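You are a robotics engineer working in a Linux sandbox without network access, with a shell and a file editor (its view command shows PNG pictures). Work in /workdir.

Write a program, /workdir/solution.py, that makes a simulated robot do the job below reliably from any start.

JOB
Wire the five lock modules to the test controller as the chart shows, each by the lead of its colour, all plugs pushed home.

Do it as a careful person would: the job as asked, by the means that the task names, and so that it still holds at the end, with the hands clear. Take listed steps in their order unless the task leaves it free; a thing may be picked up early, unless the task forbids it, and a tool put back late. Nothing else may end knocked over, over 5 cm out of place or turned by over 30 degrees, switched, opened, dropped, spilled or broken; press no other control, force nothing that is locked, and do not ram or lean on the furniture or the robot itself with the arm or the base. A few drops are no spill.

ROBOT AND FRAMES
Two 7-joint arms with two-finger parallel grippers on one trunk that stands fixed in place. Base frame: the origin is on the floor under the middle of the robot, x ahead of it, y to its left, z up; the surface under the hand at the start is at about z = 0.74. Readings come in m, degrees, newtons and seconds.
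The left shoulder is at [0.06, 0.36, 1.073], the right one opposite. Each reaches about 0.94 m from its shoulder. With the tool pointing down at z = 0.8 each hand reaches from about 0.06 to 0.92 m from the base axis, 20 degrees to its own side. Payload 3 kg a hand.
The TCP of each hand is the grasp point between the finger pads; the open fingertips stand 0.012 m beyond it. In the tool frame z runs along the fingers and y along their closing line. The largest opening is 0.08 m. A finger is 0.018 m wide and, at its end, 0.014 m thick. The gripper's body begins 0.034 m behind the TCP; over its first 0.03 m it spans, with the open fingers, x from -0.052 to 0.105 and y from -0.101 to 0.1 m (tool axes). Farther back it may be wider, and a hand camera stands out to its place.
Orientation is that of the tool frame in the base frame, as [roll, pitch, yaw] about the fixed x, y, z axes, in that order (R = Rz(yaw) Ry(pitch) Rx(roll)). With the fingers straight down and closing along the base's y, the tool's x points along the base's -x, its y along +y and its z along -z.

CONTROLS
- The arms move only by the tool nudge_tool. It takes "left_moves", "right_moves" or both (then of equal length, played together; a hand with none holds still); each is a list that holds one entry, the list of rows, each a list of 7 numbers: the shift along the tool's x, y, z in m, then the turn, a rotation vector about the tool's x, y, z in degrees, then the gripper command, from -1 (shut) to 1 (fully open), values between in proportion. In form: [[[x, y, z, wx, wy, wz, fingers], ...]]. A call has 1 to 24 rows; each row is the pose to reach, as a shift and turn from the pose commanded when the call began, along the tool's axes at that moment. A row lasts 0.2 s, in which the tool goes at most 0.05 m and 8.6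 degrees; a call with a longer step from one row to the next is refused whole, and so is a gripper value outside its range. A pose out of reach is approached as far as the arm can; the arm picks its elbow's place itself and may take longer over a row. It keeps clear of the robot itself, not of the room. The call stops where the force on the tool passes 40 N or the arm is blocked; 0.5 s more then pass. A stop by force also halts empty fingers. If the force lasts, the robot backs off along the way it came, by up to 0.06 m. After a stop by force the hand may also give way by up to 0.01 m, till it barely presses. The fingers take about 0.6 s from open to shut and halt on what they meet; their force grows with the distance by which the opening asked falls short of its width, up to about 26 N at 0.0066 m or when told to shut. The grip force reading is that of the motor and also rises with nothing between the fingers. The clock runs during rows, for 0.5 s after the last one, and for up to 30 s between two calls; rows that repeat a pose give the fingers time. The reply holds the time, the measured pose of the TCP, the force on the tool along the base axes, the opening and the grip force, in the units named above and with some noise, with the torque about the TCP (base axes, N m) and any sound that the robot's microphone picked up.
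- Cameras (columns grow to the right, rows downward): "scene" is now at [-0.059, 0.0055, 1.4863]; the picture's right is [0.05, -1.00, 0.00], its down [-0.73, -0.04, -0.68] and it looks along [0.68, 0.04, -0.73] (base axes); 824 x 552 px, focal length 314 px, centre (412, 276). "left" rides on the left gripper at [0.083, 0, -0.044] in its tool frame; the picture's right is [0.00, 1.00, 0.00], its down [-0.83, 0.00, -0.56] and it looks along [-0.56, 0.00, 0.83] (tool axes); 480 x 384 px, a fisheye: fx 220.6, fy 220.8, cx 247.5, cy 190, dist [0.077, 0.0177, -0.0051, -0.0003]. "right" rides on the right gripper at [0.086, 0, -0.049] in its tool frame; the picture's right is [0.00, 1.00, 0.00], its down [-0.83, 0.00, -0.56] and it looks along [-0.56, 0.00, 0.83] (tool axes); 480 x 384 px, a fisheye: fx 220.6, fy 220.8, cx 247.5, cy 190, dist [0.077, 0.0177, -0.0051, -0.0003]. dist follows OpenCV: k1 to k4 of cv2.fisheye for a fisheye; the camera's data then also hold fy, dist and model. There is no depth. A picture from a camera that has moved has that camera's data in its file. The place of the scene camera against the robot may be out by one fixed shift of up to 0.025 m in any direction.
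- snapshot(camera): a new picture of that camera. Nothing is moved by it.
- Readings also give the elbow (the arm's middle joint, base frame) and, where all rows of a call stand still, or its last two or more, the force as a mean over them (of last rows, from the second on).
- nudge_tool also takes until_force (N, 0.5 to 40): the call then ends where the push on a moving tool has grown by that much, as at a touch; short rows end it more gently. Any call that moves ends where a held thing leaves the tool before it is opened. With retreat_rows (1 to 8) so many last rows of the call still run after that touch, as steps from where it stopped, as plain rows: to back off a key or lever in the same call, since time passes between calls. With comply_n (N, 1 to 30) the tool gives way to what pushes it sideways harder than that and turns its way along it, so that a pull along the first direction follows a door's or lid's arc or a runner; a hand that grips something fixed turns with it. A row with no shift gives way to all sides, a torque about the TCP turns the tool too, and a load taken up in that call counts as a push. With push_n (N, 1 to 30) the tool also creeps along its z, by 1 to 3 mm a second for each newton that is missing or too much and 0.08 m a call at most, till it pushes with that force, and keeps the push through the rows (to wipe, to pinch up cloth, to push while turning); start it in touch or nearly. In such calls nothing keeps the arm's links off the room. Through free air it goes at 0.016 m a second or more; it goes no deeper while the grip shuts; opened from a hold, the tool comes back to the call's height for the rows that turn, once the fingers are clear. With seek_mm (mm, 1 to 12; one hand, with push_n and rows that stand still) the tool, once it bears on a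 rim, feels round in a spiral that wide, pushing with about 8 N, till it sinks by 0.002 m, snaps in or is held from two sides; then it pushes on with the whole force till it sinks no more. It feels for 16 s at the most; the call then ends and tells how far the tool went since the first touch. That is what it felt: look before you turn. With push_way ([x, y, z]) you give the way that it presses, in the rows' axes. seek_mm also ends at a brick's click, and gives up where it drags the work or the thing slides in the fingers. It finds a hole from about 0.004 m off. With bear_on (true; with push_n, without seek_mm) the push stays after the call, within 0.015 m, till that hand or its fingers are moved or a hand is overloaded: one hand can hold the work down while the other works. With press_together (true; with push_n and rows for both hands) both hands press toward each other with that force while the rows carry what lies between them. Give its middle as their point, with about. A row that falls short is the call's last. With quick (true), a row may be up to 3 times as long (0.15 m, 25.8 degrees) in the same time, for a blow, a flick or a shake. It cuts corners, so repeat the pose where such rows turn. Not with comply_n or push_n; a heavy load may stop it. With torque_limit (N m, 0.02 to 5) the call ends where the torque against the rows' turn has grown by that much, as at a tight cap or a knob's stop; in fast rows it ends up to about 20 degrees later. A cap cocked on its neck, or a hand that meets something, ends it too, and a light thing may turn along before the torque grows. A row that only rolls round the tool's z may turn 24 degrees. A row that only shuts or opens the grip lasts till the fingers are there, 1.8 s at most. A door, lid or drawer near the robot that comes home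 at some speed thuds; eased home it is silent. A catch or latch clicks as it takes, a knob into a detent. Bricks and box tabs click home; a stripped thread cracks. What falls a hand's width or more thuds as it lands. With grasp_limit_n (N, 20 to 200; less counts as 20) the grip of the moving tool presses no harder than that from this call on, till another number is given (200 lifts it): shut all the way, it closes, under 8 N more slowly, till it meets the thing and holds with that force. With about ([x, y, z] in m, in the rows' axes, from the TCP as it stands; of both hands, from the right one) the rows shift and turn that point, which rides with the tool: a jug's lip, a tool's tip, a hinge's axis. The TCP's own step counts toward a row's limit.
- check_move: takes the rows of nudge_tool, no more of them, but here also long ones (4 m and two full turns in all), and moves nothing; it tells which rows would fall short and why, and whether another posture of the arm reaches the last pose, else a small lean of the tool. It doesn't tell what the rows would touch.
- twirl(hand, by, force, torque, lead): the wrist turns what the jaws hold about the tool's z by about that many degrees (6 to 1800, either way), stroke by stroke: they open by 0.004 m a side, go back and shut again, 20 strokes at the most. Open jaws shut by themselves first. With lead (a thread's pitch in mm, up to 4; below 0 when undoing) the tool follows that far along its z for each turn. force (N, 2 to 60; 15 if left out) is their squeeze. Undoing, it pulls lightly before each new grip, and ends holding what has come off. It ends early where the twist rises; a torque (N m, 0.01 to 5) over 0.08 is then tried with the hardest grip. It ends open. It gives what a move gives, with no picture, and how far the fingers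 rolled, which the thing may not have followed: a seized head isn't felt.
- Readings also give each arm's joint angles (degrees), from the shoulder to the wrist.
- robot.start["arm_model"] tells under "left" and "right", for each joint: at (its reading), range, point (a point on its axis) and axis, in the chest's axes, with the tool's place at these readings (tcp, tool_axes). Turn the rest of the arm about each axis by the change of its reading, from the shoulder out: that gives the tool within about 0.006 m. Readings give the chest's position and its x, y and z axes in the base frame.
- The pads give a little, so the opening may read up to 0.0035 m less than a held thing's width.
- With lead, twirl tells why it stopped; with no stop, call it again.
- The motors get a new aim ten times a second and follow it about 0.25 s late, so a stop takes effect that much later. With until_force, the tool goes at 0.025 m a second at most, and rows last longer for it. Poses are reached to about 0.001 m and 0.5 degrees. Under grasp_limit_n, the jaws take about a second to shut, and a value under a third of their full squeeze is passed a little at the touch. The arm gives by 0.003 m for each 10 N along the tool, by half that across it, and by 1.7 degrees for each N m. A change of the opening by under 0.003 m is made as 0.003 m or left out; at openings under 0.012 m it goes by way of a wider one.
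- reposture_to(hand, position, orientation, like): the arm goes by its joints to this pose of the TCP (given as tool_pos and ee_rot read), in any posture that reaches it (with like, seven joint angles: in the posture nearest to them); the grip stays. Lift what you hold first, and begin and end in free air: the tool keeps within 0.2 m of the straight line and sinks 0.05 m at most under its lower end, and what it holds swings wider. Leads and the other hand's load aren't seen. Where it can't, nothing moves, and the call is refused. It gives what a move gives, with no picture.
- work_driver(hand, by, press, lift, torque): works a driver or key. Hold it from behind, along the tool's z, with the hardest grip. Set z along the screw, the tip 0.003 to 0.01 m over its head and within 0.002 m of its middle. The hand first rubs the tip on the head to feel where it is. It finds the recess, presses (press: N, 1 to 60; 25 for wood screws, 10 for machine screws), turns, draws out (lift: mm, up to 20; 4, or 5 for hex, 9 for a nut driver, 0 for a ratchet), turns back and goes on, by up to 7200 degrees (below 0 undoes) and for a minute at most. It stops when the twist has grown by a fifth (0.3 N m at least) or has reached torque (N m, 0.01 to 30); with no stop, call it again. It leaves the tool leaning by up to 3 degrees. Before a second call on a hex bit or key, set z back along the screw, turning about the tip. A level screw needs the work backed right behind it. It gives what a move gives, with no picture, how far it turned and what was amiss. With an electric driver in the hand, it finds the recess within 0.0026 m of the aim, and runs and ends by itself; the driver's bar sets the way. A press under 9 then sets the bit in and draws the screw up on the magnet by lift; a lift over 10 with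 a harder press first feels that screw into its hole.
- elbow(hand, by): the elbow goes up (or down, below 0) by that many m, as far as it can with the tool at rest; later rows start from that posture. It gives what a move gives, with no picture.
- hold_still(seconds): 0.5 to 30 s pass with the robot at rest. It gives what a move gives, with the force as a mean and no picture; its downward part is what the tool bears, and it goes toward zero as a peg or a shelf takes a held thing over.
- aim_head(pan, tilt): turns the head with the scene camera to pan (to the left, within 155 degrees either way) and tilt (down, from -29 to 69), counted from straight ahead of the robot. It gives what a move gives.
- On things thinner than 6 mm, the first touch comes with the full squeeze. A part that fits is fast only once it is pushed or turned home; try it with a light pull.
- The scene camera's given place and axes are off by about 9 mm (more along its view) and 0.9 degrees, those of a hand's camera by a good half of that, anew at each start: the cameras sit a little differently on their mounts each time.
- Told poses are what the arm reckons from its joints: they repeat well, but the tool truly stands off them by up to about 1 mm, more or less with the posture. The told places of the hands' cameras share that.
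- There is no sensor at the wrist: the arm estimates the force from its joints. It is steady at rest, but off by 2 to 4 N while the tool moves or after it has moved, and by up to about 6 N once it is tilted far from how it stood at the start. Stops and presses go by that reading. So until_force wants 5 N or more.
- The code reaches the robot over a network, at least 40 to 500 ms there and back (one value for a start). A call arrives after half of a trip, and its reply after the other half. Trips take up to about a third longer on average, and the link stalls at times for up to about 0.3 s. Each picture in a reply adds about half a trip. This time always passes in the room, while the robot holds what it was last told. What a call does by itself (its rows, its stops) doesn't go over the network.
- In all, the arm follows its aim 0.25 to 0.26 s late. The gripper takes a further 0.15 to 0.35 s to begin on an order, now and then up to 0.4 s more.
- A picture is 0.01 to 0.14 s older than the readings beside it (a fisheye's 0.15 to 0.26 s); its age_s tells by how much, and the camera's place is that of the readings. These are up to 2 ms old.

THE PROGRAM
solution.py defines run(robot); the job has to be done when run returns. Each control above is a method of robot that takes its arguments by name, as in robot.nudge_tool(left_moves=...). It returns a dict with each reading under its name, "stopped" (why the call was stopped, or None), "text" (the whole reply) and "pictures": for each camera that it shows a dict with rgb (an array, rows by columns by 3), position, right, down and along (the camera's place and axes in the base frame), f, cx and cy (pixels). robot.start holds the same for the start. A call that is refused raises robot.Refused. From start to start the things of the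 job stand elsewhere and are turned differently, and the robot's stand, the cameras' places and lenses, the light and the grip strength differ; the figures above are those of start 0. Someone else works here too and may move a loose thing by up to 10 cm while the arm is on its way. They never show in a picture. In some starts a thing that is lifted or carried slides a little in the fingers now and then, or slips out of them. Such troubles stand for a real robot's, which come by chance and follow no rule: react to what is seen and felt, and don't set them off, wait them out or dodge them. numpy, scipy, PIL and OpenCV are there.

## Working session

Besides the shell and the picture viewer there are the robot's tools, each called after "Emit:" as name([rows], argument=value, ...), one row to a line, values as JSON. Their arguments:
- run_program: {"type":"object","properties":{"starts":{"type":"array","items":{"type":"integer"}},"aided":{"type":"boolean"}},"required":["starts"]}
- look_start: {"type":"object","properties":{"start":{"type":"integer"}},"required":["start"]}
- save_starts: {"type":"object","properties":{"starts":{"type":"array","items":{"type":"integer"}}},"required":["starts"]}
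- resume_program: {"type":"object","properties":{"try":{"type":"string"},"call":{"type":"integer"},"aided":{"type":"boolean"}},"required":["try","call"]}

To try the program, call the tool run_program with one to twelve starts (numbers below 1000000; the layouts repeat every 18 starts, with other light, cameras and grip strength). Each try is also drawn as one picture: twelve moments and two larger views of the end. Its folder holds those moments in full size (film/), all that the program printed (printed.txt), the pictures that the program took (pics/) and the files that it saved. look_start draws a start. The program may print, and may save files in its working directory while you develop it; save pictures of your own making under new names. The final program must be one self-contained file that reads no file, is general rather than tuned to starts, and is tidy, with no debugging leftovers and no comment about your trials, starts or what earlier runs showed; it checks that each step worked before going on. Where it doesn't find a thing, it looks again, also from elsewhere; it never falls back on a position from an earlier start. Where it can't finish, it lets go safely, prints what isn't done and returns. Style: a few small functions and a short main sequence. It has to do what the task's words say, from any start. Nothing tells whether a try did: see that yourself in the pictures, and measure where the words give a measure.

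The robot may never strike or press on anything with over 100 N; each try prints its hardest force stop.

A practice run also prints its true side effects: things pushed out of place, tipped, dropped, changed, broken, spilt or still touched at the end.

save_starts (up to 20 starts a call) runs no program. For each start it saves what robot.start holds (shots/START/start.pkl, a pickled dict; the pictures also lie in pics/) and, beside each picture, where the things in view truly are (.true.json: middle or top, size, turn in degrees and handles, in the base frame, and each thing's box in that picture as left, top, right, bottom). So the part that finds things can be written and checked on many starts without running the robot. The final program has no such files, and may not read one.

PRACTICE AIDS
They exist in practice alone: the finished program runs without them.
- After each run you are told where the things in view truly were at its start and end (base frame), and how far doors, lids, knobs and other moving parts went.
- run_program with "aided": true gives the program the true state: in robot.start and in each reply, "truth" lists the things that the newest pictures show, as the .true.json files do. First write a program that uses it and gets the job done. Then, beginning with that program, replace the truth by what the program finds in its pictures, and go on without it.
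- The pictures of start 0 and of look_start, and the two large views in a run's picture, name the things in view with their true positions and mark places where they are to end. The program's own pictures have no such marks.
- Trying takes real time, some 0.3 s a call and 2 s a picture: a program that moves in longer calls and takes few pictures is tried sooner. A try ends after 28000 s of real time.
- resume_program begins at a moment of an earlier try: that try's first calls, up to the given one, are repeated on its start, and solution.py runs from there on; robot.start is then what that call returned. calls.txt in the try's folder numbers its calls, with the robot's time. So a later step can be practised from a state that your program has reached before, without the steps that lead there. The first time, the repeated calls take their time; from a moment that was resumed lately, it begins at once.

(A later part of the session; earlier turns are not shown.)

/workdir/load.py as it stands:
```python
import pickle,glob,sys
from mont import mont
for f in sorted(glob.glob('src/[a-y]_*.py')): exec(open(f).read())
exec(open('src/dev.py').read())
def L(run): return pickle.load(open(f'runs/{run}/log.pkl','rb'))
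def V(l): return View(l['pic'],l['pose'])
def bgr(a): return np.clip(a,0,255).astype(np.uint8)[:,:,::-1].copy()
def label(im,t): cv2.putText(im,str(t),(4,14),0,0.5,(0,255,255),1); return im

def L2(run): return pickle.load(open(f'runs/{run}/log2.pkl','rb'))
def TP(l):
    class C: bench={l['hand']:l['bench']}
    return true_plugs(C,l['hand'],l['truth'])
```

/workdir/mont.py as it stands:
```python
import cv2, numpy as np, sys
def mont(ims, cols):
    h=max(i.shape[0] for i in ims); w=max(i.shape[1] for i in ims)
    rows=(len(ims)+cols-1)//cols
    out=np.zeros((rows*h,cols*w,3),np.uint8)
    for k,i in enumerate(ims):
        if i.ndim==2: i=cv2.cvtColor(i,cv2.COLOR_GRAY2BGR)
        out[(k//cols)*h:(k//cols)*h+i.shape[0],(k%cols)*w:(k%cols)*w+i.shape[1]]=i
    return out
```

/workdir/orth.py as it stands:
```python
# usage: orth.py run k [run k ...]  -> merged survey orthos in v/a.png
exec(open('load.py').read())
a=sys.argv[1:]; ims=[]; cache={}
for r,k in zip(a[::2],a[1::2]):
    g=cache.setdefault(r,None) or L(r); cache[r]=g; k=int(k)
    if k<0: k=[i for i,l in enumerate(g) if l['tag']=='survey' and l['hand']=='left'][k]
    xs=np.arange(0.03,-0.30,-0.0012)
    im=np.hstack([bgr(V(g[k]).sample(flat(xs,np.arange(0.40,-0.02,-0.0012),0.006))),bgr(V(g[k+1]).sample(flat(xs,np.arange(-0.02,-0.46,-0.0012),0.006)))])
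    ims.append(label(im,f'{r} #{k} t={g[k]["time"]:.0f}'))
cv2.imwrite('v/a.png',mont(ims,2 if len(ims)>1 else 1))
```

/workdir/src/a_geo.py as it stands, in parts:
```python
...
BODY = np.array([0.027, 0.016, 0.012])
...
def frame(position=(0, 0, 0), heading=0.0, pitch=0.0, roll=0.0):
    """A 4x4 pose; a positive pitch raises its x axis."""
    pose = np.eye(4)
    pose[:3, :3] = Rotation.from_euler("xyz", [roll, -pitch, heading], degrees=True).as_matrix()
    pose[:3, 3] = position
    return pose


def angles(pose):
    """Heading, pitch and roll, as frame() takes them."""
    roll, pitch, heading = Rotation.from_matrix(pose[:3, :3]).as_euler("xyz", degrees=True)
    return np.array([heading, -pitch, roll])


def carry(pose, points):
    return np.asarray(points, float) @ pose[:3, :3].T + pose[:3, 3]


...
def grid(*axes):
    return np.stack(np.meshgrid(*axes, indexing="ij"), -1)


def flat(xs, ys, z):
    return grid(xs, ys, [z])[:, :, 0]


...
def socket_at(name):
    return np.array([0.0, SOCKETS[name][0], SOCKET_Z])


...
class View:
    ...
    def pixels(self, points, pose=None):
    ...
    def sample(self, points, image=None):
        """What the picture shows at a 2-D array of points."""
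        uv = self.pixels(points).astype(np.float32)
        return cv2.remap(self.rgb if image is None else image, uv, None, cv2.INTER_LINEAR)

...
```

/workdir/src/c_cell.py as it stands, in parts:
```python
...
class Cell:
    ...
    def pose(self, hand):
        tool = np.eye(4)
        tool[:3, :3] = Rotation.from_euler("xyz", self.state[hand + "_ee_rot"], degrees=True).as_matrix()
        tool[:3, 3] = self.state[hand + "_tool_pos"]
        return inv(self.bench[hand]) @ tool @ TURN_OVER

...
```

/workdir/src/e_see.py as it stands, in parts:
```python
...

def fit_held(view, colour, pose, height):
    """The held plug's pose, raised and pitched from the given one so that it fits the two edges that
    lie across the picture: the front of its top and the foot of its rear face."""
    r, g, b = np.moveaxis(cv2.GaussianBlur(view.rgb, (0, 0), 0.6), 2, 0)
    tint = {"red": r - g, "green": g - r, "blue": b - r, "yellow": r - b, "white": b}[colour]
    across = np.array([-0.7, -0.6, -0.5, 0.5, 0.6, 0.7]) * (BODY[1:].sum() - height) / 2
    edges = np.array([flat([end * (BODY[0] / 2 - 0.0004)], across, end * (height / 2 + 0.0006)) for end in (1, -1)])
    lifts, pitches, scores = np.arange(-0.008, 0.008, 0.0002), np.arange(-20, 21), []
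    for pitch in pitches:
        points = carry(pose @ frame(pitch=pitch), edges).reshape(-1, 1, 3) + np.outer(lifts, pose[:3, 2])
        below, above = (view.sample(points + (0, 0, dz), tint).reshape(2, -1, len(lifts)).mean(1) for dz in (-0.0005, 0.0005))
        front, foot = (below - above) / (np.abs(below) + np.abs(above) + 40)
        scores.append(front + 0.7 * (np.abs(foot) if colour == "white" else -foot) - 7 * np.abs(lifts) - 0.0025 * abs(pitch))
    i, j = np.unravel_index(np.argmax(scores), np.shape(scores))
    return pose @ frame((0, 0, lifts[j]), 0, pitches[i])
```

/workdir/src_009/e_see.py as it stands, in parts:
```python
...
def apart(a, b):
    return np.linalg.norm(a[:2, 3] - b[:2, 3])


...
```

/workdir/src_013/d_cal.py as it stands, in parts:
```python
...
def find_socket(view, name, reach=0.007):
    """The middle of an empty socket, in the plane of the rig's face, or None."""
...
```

```bash
cd /workdir; python3 brief.py 014_start14 014_start1 014_start4 014_start7 014_start11 014_start16 | cut -c1-260
```

```text
014_start14
 unw-l unw-r
 33 #10 KEYPAD:l(-90,0)t-0 w27 lay -175,162,6 h89
 53 #13 J4:r(90,0)t-0 w27 lay -139,-330,6 h-85
 73 #16 KEYPAD:l [118,44,-78,148,64,46,92] w15 J4:r w15 OK OK unw-l
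130 #22 J2:r(180,0)t-0 w15 touch lay -128,-390,10 h-90
152 #25 FINGER:l(0,0.012)t12 c1.3 w15 J2:r w15  nosock OK !120 row 2 : the force on the tool passed its limit at 55 N ( lay -127,-161,7 h-90 !125 nudge_tool None pop [] unw-r
200 #30 J2!BAD again FINGER FAIL -2.3
220 #32 again J4 FAIL -0.9
239 #34 J2:l w15 OK
269 #38 POWER:r(0,0.024)t12 c1.0 w15 J3:l(0,0.036)t12 w15 OK OK
321 #44 KEYPAD(5.2 -0.7 -2.9 h-4 p-0)
330 #47 KEYPAD!BAD MOTOR:r w15 J1:l w15 OK OK unw-l unw-r
390 #53 DOOR:r(0,-0.012)t12 w15 J5:l w15 FAIL 2.0 put back unw-l unw-r
444 #58 DOOR:r w15 J5:l(0,-0.012)t12 c1.2 w15 feel OK OK unw-l unw-r
504 #64
507 #66
510 #68
512 #70
514 #72
517 #74
519 #76
522 #78
524 #80
526 #82
529 #84
532 #86 DONE 9 ['KEYPAD']
014_start1
 22 #10 J4:r(90,0)t12 w27 lay -211,-329,7 h-90 unw-r
 50 #13 KEYPAD:l(-90,0)t-0 w27 lay -200,198,7 h89 unw-l
 74 #16 KEYPAD:l w15 J4:r [121,38,-84,158,63,40,73] w15 OK OK unw-l unw-r
141 #22 POWER:r(180,0)t12 w15 lay -212,-246,7 h-90 unw-r
170 #25 J3:l(-90,0)t-0 w27 lay -200,222,7 h88
190 #28 POWER:l w15 lay -211,-257,6 h-90
214 #31 POWER:r [125,41,-82,154,64,44,91] w15 J3:l w15 OK OK unw-l unw-r
276 #37 FINGER:l(0,0.012)t12 w15 J2:r w15 OK OK
326 #43 DOOR:r w15 J5:l w15 OK OK
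375 #49 MOTOR:r w15 J1:l [125,35,-86,161,61,37,74] w15 OK OK unw-l
433 #55 DONE 10 []
014_start4
 unw-l unw-r
 40 #10 J4:r(90,0)t12 w27 lay -164,-306,7 h-90 unw-r
 73 #13 KEYPAD:l(-90,0)t12 w27 lay -140,222,7 h87
 99 #16 KEYPAD(1.7 2.1 -1.5 h-0 p-9) KEYPAD:l w15 J4:r w14 held(0.3 -0.4 -1.0 h-1 p-9) OK OK
157 #22 POWER:r(90,0)t-0 w27 lay -151,-293,6 h-90
181 #25 J3:l(-90,0)t-0 w27 !106 row 3 : the held thing left the tool;  [] lay -123,232,55 h87
201 #28 J3:r(-90,0)t-0 c2.6 w27 lay -152,234,7 h89
228 #31 J3(1.3 1.5 -1.5 h-0 p-9) POWER:r w14 J3:l w15 OK held(1.3 0.6 -1.1 h-1 p-9) OK
286 #37 FINGER:l w15 J2:r w15 OK OK
343 #43 DOOR:r w14 J5:l w15 OK OK
399 #49 MOTOR:r w15 J1:l [123,33,-82,157,57,36,77] w14 OK OK unw-l
465 #55 DONE 10 []
014_start7
 22 #10 J4:r(90,0)t12 w26 lay -139,-282,6 h-90
 44 #13 MISS KEYPAD:l(-90,0)t12 w26 lay -140,246,7 h89
 65 #16 MISS KEYPAD:l w15 J4:r w14 held(1.3 0.3 -1.7 h-1 p-7) OK OK
114 #22 POWER:r(90,0)t-0 w26 lay -139,-221,7 h-90
135 #25 J3:l(-90,0)t-0 w26 lay -128,293,6 h88
155 #28 POWER:r w15 J3:l w15 OK OK
204 #34 J2:r(90,0)t-0 w27 lay -127,-365,9 h-89
224 #37 FINGER:l(0,0.012)t12 w14 J2:r w15 OK OK
274 #43 DOOR:r(0,0.024)t12 w14 J5:l w15 held(-0.4 0.3 1.2 h0 p6) OK OK
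324 #49 MOTOR:r w15 J1:l w15 OK OK
372 #55 DONE 10 []
014_start11
 26 #10 J4:r(90,0)t-0 w27 lay -212,-209,7 h-90
 52 #13 KEYPAD:l(-90,0)t-0 w27 !40 row 7 : the held thing left the tool;  [] lay -140,294,24 h81
 75 #16 FINGER:l(-90,0)t-0 down[0,0,4] w27 lay -127,77,7 h90
 99 #19 KEYPAD:l w15 J4:r w15 OK OK
158 #25 FINGER:l w15 J2:r w15 OK lay -127,-125,9 h-90
211 #30 J2:l w15 held(0.9 0.2 -3.7 h-0 p-2) FAIL 5.2 lay -128,-113,6 h-90
255 #34 J2:l w15 held(0.6 -0.2 -3.8 h0 p-6) feel OK
300 #38 J5:l(180,0)t-0 w15 lay -128,330,6 h85
325 #41 DOOR:r(0,-0.012)t12 w14 J5:l w15 held(-0.3 -0.7 1.0 h1 p6) OK OK
382 #47 POWER:r(0,-0.024)t12 w15 J3:l w15 OK OK
440 #53 MOTOR:r w15 J1:l w15 OK OK
495 #59 DONE 10 []
014_start16
 23 #10 FINGER:l(-90,0)t12 w27 lay -151,90,9 h89
 47 #13 J2:r(90,0)t12 w27 lay -128,-402,8 h-87
 69 #16 FINGER:l w15 J2:r w15 OK OK
124 #22 J3:l(-90,0)t-0 w27 lay -128,294,7 h90
146 #25 POWER:r(90,0)t12 w27 lay -128,-221,7 h-89
168 #28 J4:r(90,0)t-0 w27 lay -127,-330,7 h-90
191 #31 POWER:r w15 J3:l w15 OK OK
241 #37 KEYPAD:l w15 J4:r w15 OK OK
295 #43 DOOR:r w15 J5:l w15 OK OK
346 #49 MOTOR:r w15 J1:l w15 OK OK
398 #55 DONE 10 []
```

```bash
cd /workdir && awk -F'[][]' '$2>150 && $2<203' runs/014_start14/log.txt | cut -c1-250; python3 orth.py 014_start14 10 014_start14 22 014_start14 25 014_start14 30 014_start14 44 014_start14 -1; sed -n '112,126p' runs/014_start14/calls.txt | cut -c1-200
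```

```text
[151.8] survey #25  FINGER:-130,125,98/1.1 J2:-127,-393,-98/1.1 J1:-144,105,107/0.9 MOTOR:-193,-403,-90/1.0 J5:-217,291,96/0.9 DOOR:-165,-223,-90/0.9 J3:-120,285,90/1.1 POWER:-138,-235,-101/1.0 in 2 min 1.06
[157.6] close #27 FINGER 1.27 (1.0 1.6 -0.3 h1 p-2)
[157.6] close #28 J2 1.32 (0.6 0.6 0.1 h-1 p-0)
[157.6] grip FINGER left (0, 0.012) t12 1.314 True [76,18,-41,140,19,29,118]
[162.9] down [0.1227,0.6584,1.11]
[164.1] width 0.0147
[164.1] grip J2 right (0, 0) t12 0.4 True [23,6,-28,154,-3,20,97]
[167.5] down [-0.7748,-0.2762,0.4564]
[168.7] width 0.015
[173.3] held #29 (0.6 -0.3 -1.0 h-0 p-1) sock None j [32,-13,17,2]
[173.3] fit z-1.2 p5 tipz 0.2
[177.2] pushed light 4.6 
[179.4] pushed plain -2.9 snap
[183.8]    call 120 nudge_tool stopped in row 2 (left hand): the force on the tool passed its limit at 55 N (the readings are from after the   []
[189.4] lay [-0.1278,-0.1619,0.0074] [-90.,0.1,0.]
[190.4]    call 125 nudge_tool None pop []
[195.8] unwind right [84,-14,-66,128,-8,73,24]
[200.3] survey #30  J2:-126,-171,-87/1.0!BAD(8.2 0.1 2.1 h-1 p-1) J1:-148,110,102/1.0 MOTOR:-193,-402,-90/1.0 KEYPAD:-22,161,-7/0.9 J5:-217,293,97/0.9 DOOR:-165,-223,-90/0.9 J3:-120,285,90/1.1 POWER:-141,-235,-89/1.0 in 2 min 1.00
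112 173.7 s snapshot
113 175.2 s nudge_tool
114 177.2 s nudge_tool
115 179.4 s nudge_tool
116 181.0 s nudge_tool
117 182.7 s nudge_tool
118 183.8 s nudge_tool
119 183.9 s check_move
120 184.9 s nudge_tool
121 185.4 s check_move
122 187.8 s nudge_tool
123 189.4 s nudge_tool
124 190.4 s nudge_tool
125 191.6 s nudge_tool
126 194.6 s nudge_tool
```

View /workdir/v/a.png

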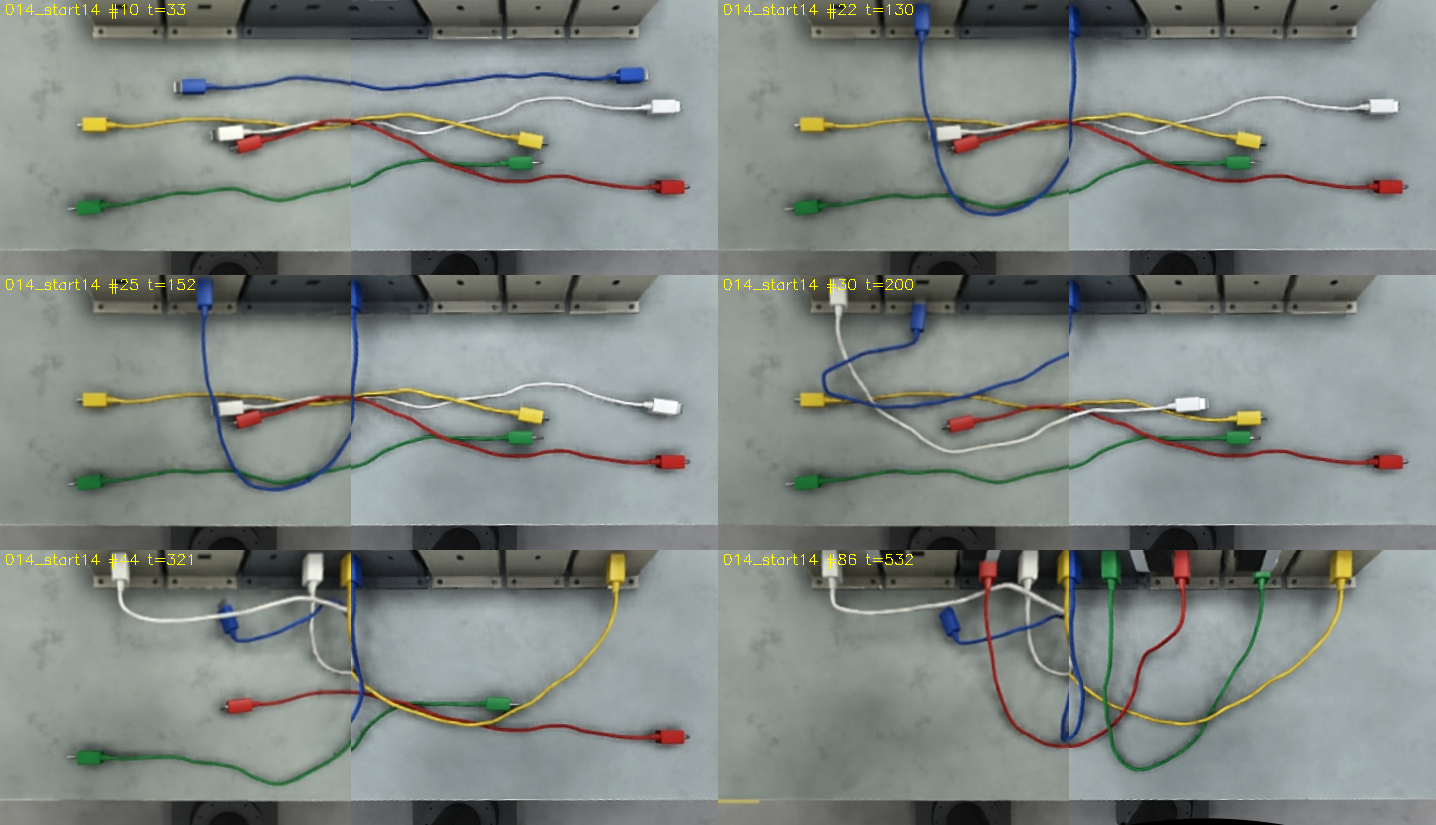

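```bash
cd /workdir && cat > raw.py <<'E'
# usage: raw.py run k,k,.. [run ...] -> raw pictures (turned upright)
exec(open('load.py').read())
a=sys.argv[1:]; ims=[]
for r,ks in zip(a[::2],a[1::2]):
    g=L(r)
    for k in map(int,ks.split(',')): ims.append(label(bgr(g[k]['pic']['rgb'][::-1,::-1]),f'{r} #{k} {g[k]["hand"]} t={g[k]["time"]:.0f}'))
cv2.imwrite('v/a.png',mont(ims,3))
E
python3 raw.py 014_start14 27,29,46; ls runs/014_start14/film; cp v/a.png v/b.png
```

```text
00_0s.png
01_23s.png
02_49s.png
03_82s.png
04_105s.png
05_130s.png
06_177s.png
07_224s.png
08_278s.png
09_349s.png
10_434s.png
11_532s.png
```

View /workdir/v/b.png

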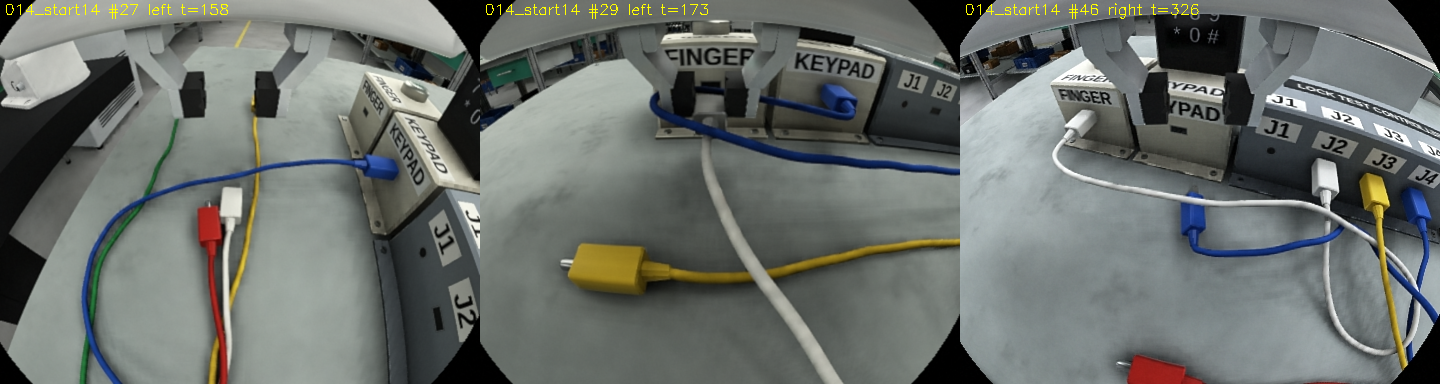

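```bash
cd /workdir && awk -F'[][]' '$2>400 && $2<432' runs/014_start14/log.txt | cut -c1-150;  awk -F'[][]' '$2>222 && $2<297' runs/014_start11/log.txt | grep -v survey| cut -c1-150; grep -h "fit z" runs/014_*/log.txt | awk '{print $NF}' | sort -n | tr '\n' ' '; cat > held.py <<'E'
# usage: held.py run k,k [run ...] -> crops of the held plug with the fit
exec(open('load.py').read())
a=sys.argv[1:]; ims=[]
for r,ks in zip(a[::2],a[1::2]):
    g=L(r)
    for k in map(int,ks.split(',')):
        l=g[k]; v=V(l); p=l['grip']@l['held']; size=BODY if l['width']>0.013 else BODY[[0,2,1]]
        f=fit_held(v,l['colour'],p,size[2]); u0,v0=v.pixels(p[:3,3]).astype(int)
        im=cv2.resize(bgr(v.rgb[v0-55:v0+55,u0-45:u0+45]),None,fx=3,fy=3,interpolation=cv2.INTER_CUBIC)
        q=find_socket(v,l['socket'],0.004)
        for q in [*v.pixels(carry(f,grid([-1,1],[-.7,0,.7],[-1,1]).reshape(-1,3)[[0,1,2,3,4,5,7,9,11]]*size/2)),*([] if q is None else [v.pixels(q)])]: cv2.circle(im,(int((q[0]-u0+45.5)*3),int((q[1]-v0+55.5)*3)),1,(255,0,255),-1)
        ims.append(label(im[::-1,::-1].copy(),f'{r[4:]} #{k}'))
cv2.imwrite('v/a.png',mont(ims,5))
E
python3 held.py 014_start14 57,62 014_start11 33,37,29
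```

```text
[400.9] width 0.0147
[400.9] grip J5 left (0, 0) t12 0.2619 True [-9,-6,25,169,-3,17,110]
[406.2] down [0.2339,0.5674,0.31]
[407.4] width 0.015
[411.9] held #57 (0.3 0.6 1.1 h-0 p-0) sock [0.,-0.2] j [20,-7,-4,1]
[411.9] fit z-0.8 p-2 tipz -0.2
[415.5] pushed light 9.7 
[417.7] pushed plain 2.0 
[426.2] put back
[223.2] down [0.0381,0.0391,-0.3843]
[224.6] width 0.0148
[230.1] held #33 (0.9 0.2 -3.7 h-0 p-2) sock [0.2,1.4] j [35,-15,14,22]
[230.1] fit z0.6 p13 tipz 1.2
[234.9] pushed light 6.1 
[237.5] pushed plain 5.2 
[248.0] lay [-0.1281,-0.1137,0.0063] [-90.1,0.2,0.1]
[262.1] close #36 J2 1.21 (2.0 1.9 -2.9 h1 p-3)
[262.1] grip J2 left (0, 0) t12 0.6224 True [27,39,8,99,-4,40,-38]
[267.9] down [-0.3759,-0.601,0.1157]
[269.6] width 0.0152
[275.2] held #37 (0.6 -0.2 -3.8 h0 p-6) sock [0.2,1.] j [35,-14,13,21]
[275.2] fit z3.4 p-6 tipz -1.4
[280.2] pushed light 4.4 
[280.2]    call 151 nudge_tool stopped in row 2 (left hand): it sank and bears again, or is held from two sides; the commanded pose is now th snap [[0
[289.8] pushed feel -1.7 snap
[292.3] pushed plain -2.8 snap
-1.4 -1.2 -1.1 -1.0 -0.9 -0.9 -0.8 -0.6 -0.6 -0.6 -0.6 -0.6 -0.6 -0.6 -0.5 -0.5 -0.5 -0.5 -0.4 -0.4 -0.3 -0.3 -0.3 -0.2 -0.2 -0.2 -0.2 -0.2 -0.2 -0.2 -0.1 -0.1 -0.1 0.0 0.1 0.1 0.1 0.1 0.2 0.2 0.2 0.2 0.2 0.2 0.2 0.3 0.3 0.5 0.5 0.6 0.6 0.7 0.7 0.7 0.7 0.8 0.8 0.9 1.1 1.2 1.4 1.5 
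```

View /workdir/v/a.png

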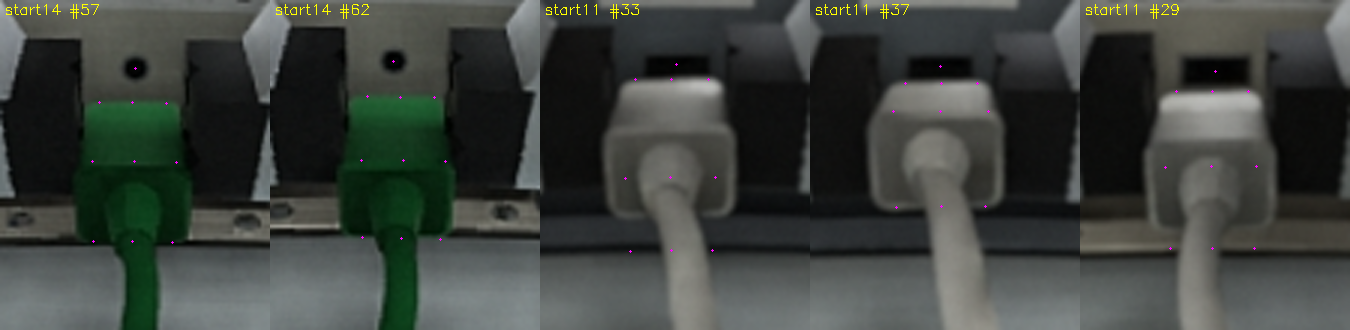

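```bash
cd /workdir && cat > t9.py <<'E'
exec(open('load.py').read())
import os
if not os.path.exists('heldall.pkl') or 'new' in sys.argv:
    H=[(r[5:],k,l) for r in sorted(glob.glob('runs/01[3-9]_*')+glob.glob('runs/02*_*')) if os.path.exists(r+'/log.pkl') for k,l in enumerate(L(r[5:])) if 'held' in l and l['truth']]
    pickle.dump(H,open('heldall.pkl','wb'))
for a in sys.argv[1:]:
    if '=' in a: exec(a)
H=pickle.load(open('heldall.pkl','rb')); E={}; ims=[]
for s,k,l in H:
    v=V(l); p=l['grip']@l['held']
    t=min([q for c,q in TP(l) if c==l['colour']],key=lambda q:apart(q,p))
    if not(0.0136<l['width']<0.0154 and abs(angles(t)[0])<8 and apart(t,p)<0.006): continue
    q=find_socket(v,l['socket'],0.004)
    if q is not None: t=frame(q-socket_at(l['socket']))@t
    f=fit_held(v,l['colour'],p,BODY[2]); tip=(0.0225,0,0)
    d=(carry(f,tip)-carry(t,tip))*1000; dp=angles(f)[1]-angles(t)[1]
    E.setdefault(l['colour'],[]).append([d[2],dp,(carry(p,tip)-carry(t,tip))[2]*1000,-angles(t)[1]])
    if abs(dp)>5 or abs(d[2])>2: ims.append((s,k,round(d[2],1),round(dp)))
for c,e in E.items(): e=np.array(e); print(c,len(e),'mean',np.round(e.mean(0),1),'std',np.round(e.std(0),1),'max',np.round(np.abs(e).max(0),1))
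print(ims)
E
python3 t9.py new; python3 - <<'E'
s=open('/workdir/src/e_see.py').read()
old=s[s.index('def fit_held('):]
new='''def fit_held(view, colour, pose, height):
    """The held plug's pose, raised and pitched from the given one so that it fits the two edges that
    lie across the picture: the front of its top and the foot of its rear face."""
    def drop(points, image):
        below, above = (view.sample(points + (0, 0, dz), image).mean(0) for dz in (-0.0005, 0.0005))
        return (below - above) / (np.abs(below) + np.abs(above) + 40)

    rgb = cv2.GaussianBlur(view.rgb, (0, 0), 0.6)
    r, g, b = np.moveaxis(rgb, 2, 0)
    across = np.array([-0.7, -0.6, -0.5, 0.5, 0.6, 0.7]) * (BODY[1:].sum() - height) / 2
    rear = np.median(view.sample(carry(pose, grid([-BODY[0] / 2], across, [-0.002, 0, 0.002])[0]), rgb), (0, 1))
    tint = {"red": r - g, "green": g - r, "blue": b - r, "yellow": r - b, "white": b}[colour]
    unlike = np.abs(rgb - rear).sum(2) * UW if colour in UC else -tint
    lifts, pitches, scores = np.arange(-0.008, 0.008, 0.0002), np.arange(-20, 21), []
    for pitch in pitches:
        front, foot = (carry(pose @ frame(pitch=pitch), flat([end * (BODY[0] / 2 - 0.0004)], across, end * (height / 2 + 0.0006)))
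                       .reshape(-1, 1, 3) + np.outer(lifts, pose[:3, 2]) for end in (1, -1))
        scores.append(drop(front, tint) + 0.7 * drop(foot, unlike) - 7 * np.abs(lifts) - 0.0025 * abs(pitch))
    i, j = np.unravel_index(np.argmax(scores), np.shape(scores))
    return pose @ frame((0, 0, lifts[j]), 0, pitches[i])
UW, UC = 1, ["white"]
'''
open('/workdir/src/e_see.py','w').write(s.replace(old,new))
E
python3 t9.py; python3 t9.py UW=0.33; python3 t9.py UC=WIRING UW=0.33;  python3 orth.py 014_start1 -1 014_start4 -1 014_start7 -1 014_start11 -1 014_start16 -1 014_start7 34
```

```text
yellow 25 mean [ 0.2 -0.   0.2  0.6] std [0.6 0.9 1.1 2.4] max [1.6 2.1 3.8 9. ]
white 25 mean [ 0.1  1.6 -0.2  0. ] std [0.7 4.8 1.3 2.5] max [ 1.5 14.6  4.5 10. ]
green 28 mean [-0.2 -1.3 -0.1 -0.4] std [0.5 1.  1.3 3.9] max [ 1.2  4.1  4.4 17. ]
blue 27 mean [ 0.1 -0.6  0.5  1.5] std [0.8 0.9 1.3 2.8] max [1.5 2.2 3.3 9. ]
red 27 mean [ 0.  -0.5 -0.  -0.6] std [0.6 0.9 1.  1.4] max [1.5 2.  2.5 5. ]
[('013_start14', 20, np.float64(-0.5), -13), ('014_start11', 29, np.float64(0.9), 8), ('014_start11', 33, np.float64(1.2), 15), ('014_start14', 29, np.float64(0.2), 6)]
yellow 25 mean [ 0.2 -0.   0.2  0.6] std [0.6 0.9 1.1 2.4] max [1.6 2.1 3.8 9. ]
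white 25 mean [-0.5 -1.6 -0.2  0. ] std [0.7 5.1 1.3 2.5] max [ 2.2 22.7  4.5 10. ]
green 28 mean [-0.2 -1.3 -0.1 -0.4] std [0.5 1.  1.3 3.9] max [ 1.2  4.1  4.4 17. ]
blue 27 mean [ 0.1 -0.6  0.5  1.5] std [0.8 0.9 1.3 2.8] max [1.5 2.2 3.3 9. ]
red 27 mean [ 0.  -0.5 -0.  -0.6] std [0.6 0.9 1.  1.4] max [1.5 2.  2.5 5. ]
[('013_start14', 20, np.float64(-2.2), -23), ('014_start11', 33, np.float64(-0.1), 9), ('014_start14', 29, np.float64(0.2), 6)]
yellow 25 mean [ 0.2 -0.   0.2  0.6] std [0.6 0.9 1.1 2.4] max [1.6 2.1 3.8 9. ]
white 25 mean [-0.4 -1.3 -0.2  0. ] std [0.7 5.1 1.3 2.5] max [ 2.2 22.7  4.5 10. ]
green 28 mean [-0.2 -1.3 -0.1 -0.4] std [0.5 1.  1.3 3.9] max [ 1.2  4.1  4.4 17. ]
blue 27 mean [ 0.1 -0.6  0.5  1.5] std [0.8 0.9 1.3 2.8] max [1.5 2.2 3.3 9. ]
red 27 mean [ 0.  -0.5 -0.  -0.6] std [0.6 0.9 1.  1.4] max [1.5 2.  2.5 5. ]
[('013_start14', 20, np.float64(-2.2), -23), ('014_start11', 33, np.float64(-0.1), 9), ('014_start14', 29, np.float64(0.2), 6)]
yellow 25 mean [0.5 1.1 0.2 0.6] std [1.  4.7 1.1 2.4] max [ 3.3 16.   3.8  9. ]
white 25 mean [-0.4 -1.3 -0.2  0. ] std [0.7 5.1 1.3 2.5] max [ 2.2 22.7  4.5 10. ]
green 28 mean [ 0.1  0.5 -0.1 -0.4] std [1.1 5.4 1.3 3.9] max [ 3.6 22.1  4.4 17. ]
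blue 27 mean [0.4 1.2 0.5 1.5] std [1.2 4.6 1.3 2.8] max [ 3.8 14.2  3.3  9. ]
red 27 mean [ 0.2  0.1 -0.  -0.6] std [0.9 3.4 1.  1.4] max [ 3.1 11.   2.5  5. ]
[('013_start1', 31, np.float64(1.1), 6), ('013_start14', 20, np.float64(-2.2), -23), ('013_start16', 16, np.float64(3.3), 16), ('013_start16', 37, np.float64(1.2), 11), ('013_start2', 13, np.float64(2.4), 11), ('013_start2', 28, np.float64(3.1), 11), ('013_start4', 24, np.float64(2.3), 9), ('013_start4', 52, np.float64(3.8), 11), ('013_start4', 62, np.float64(3.6), 22), ('013_start6', 28, np.float64(2.7), 14), ('013_start9', 86, np.float64(-0.4), -6), ('013_start9', 90, np.float64(3.0), 10), ('014_start11', 33, np.float64(-0.1), 9), ('014_start14', 29, np.float64(0.2), 6), ('014_start14', 52, np.float64(1.1), 8), ('014_start16', 35, np.float64(1.4), 5), ('014_start16', 47, np.float64(1.5), 5), ('014_start4', 36, np.float64(1.7), 10)]
```

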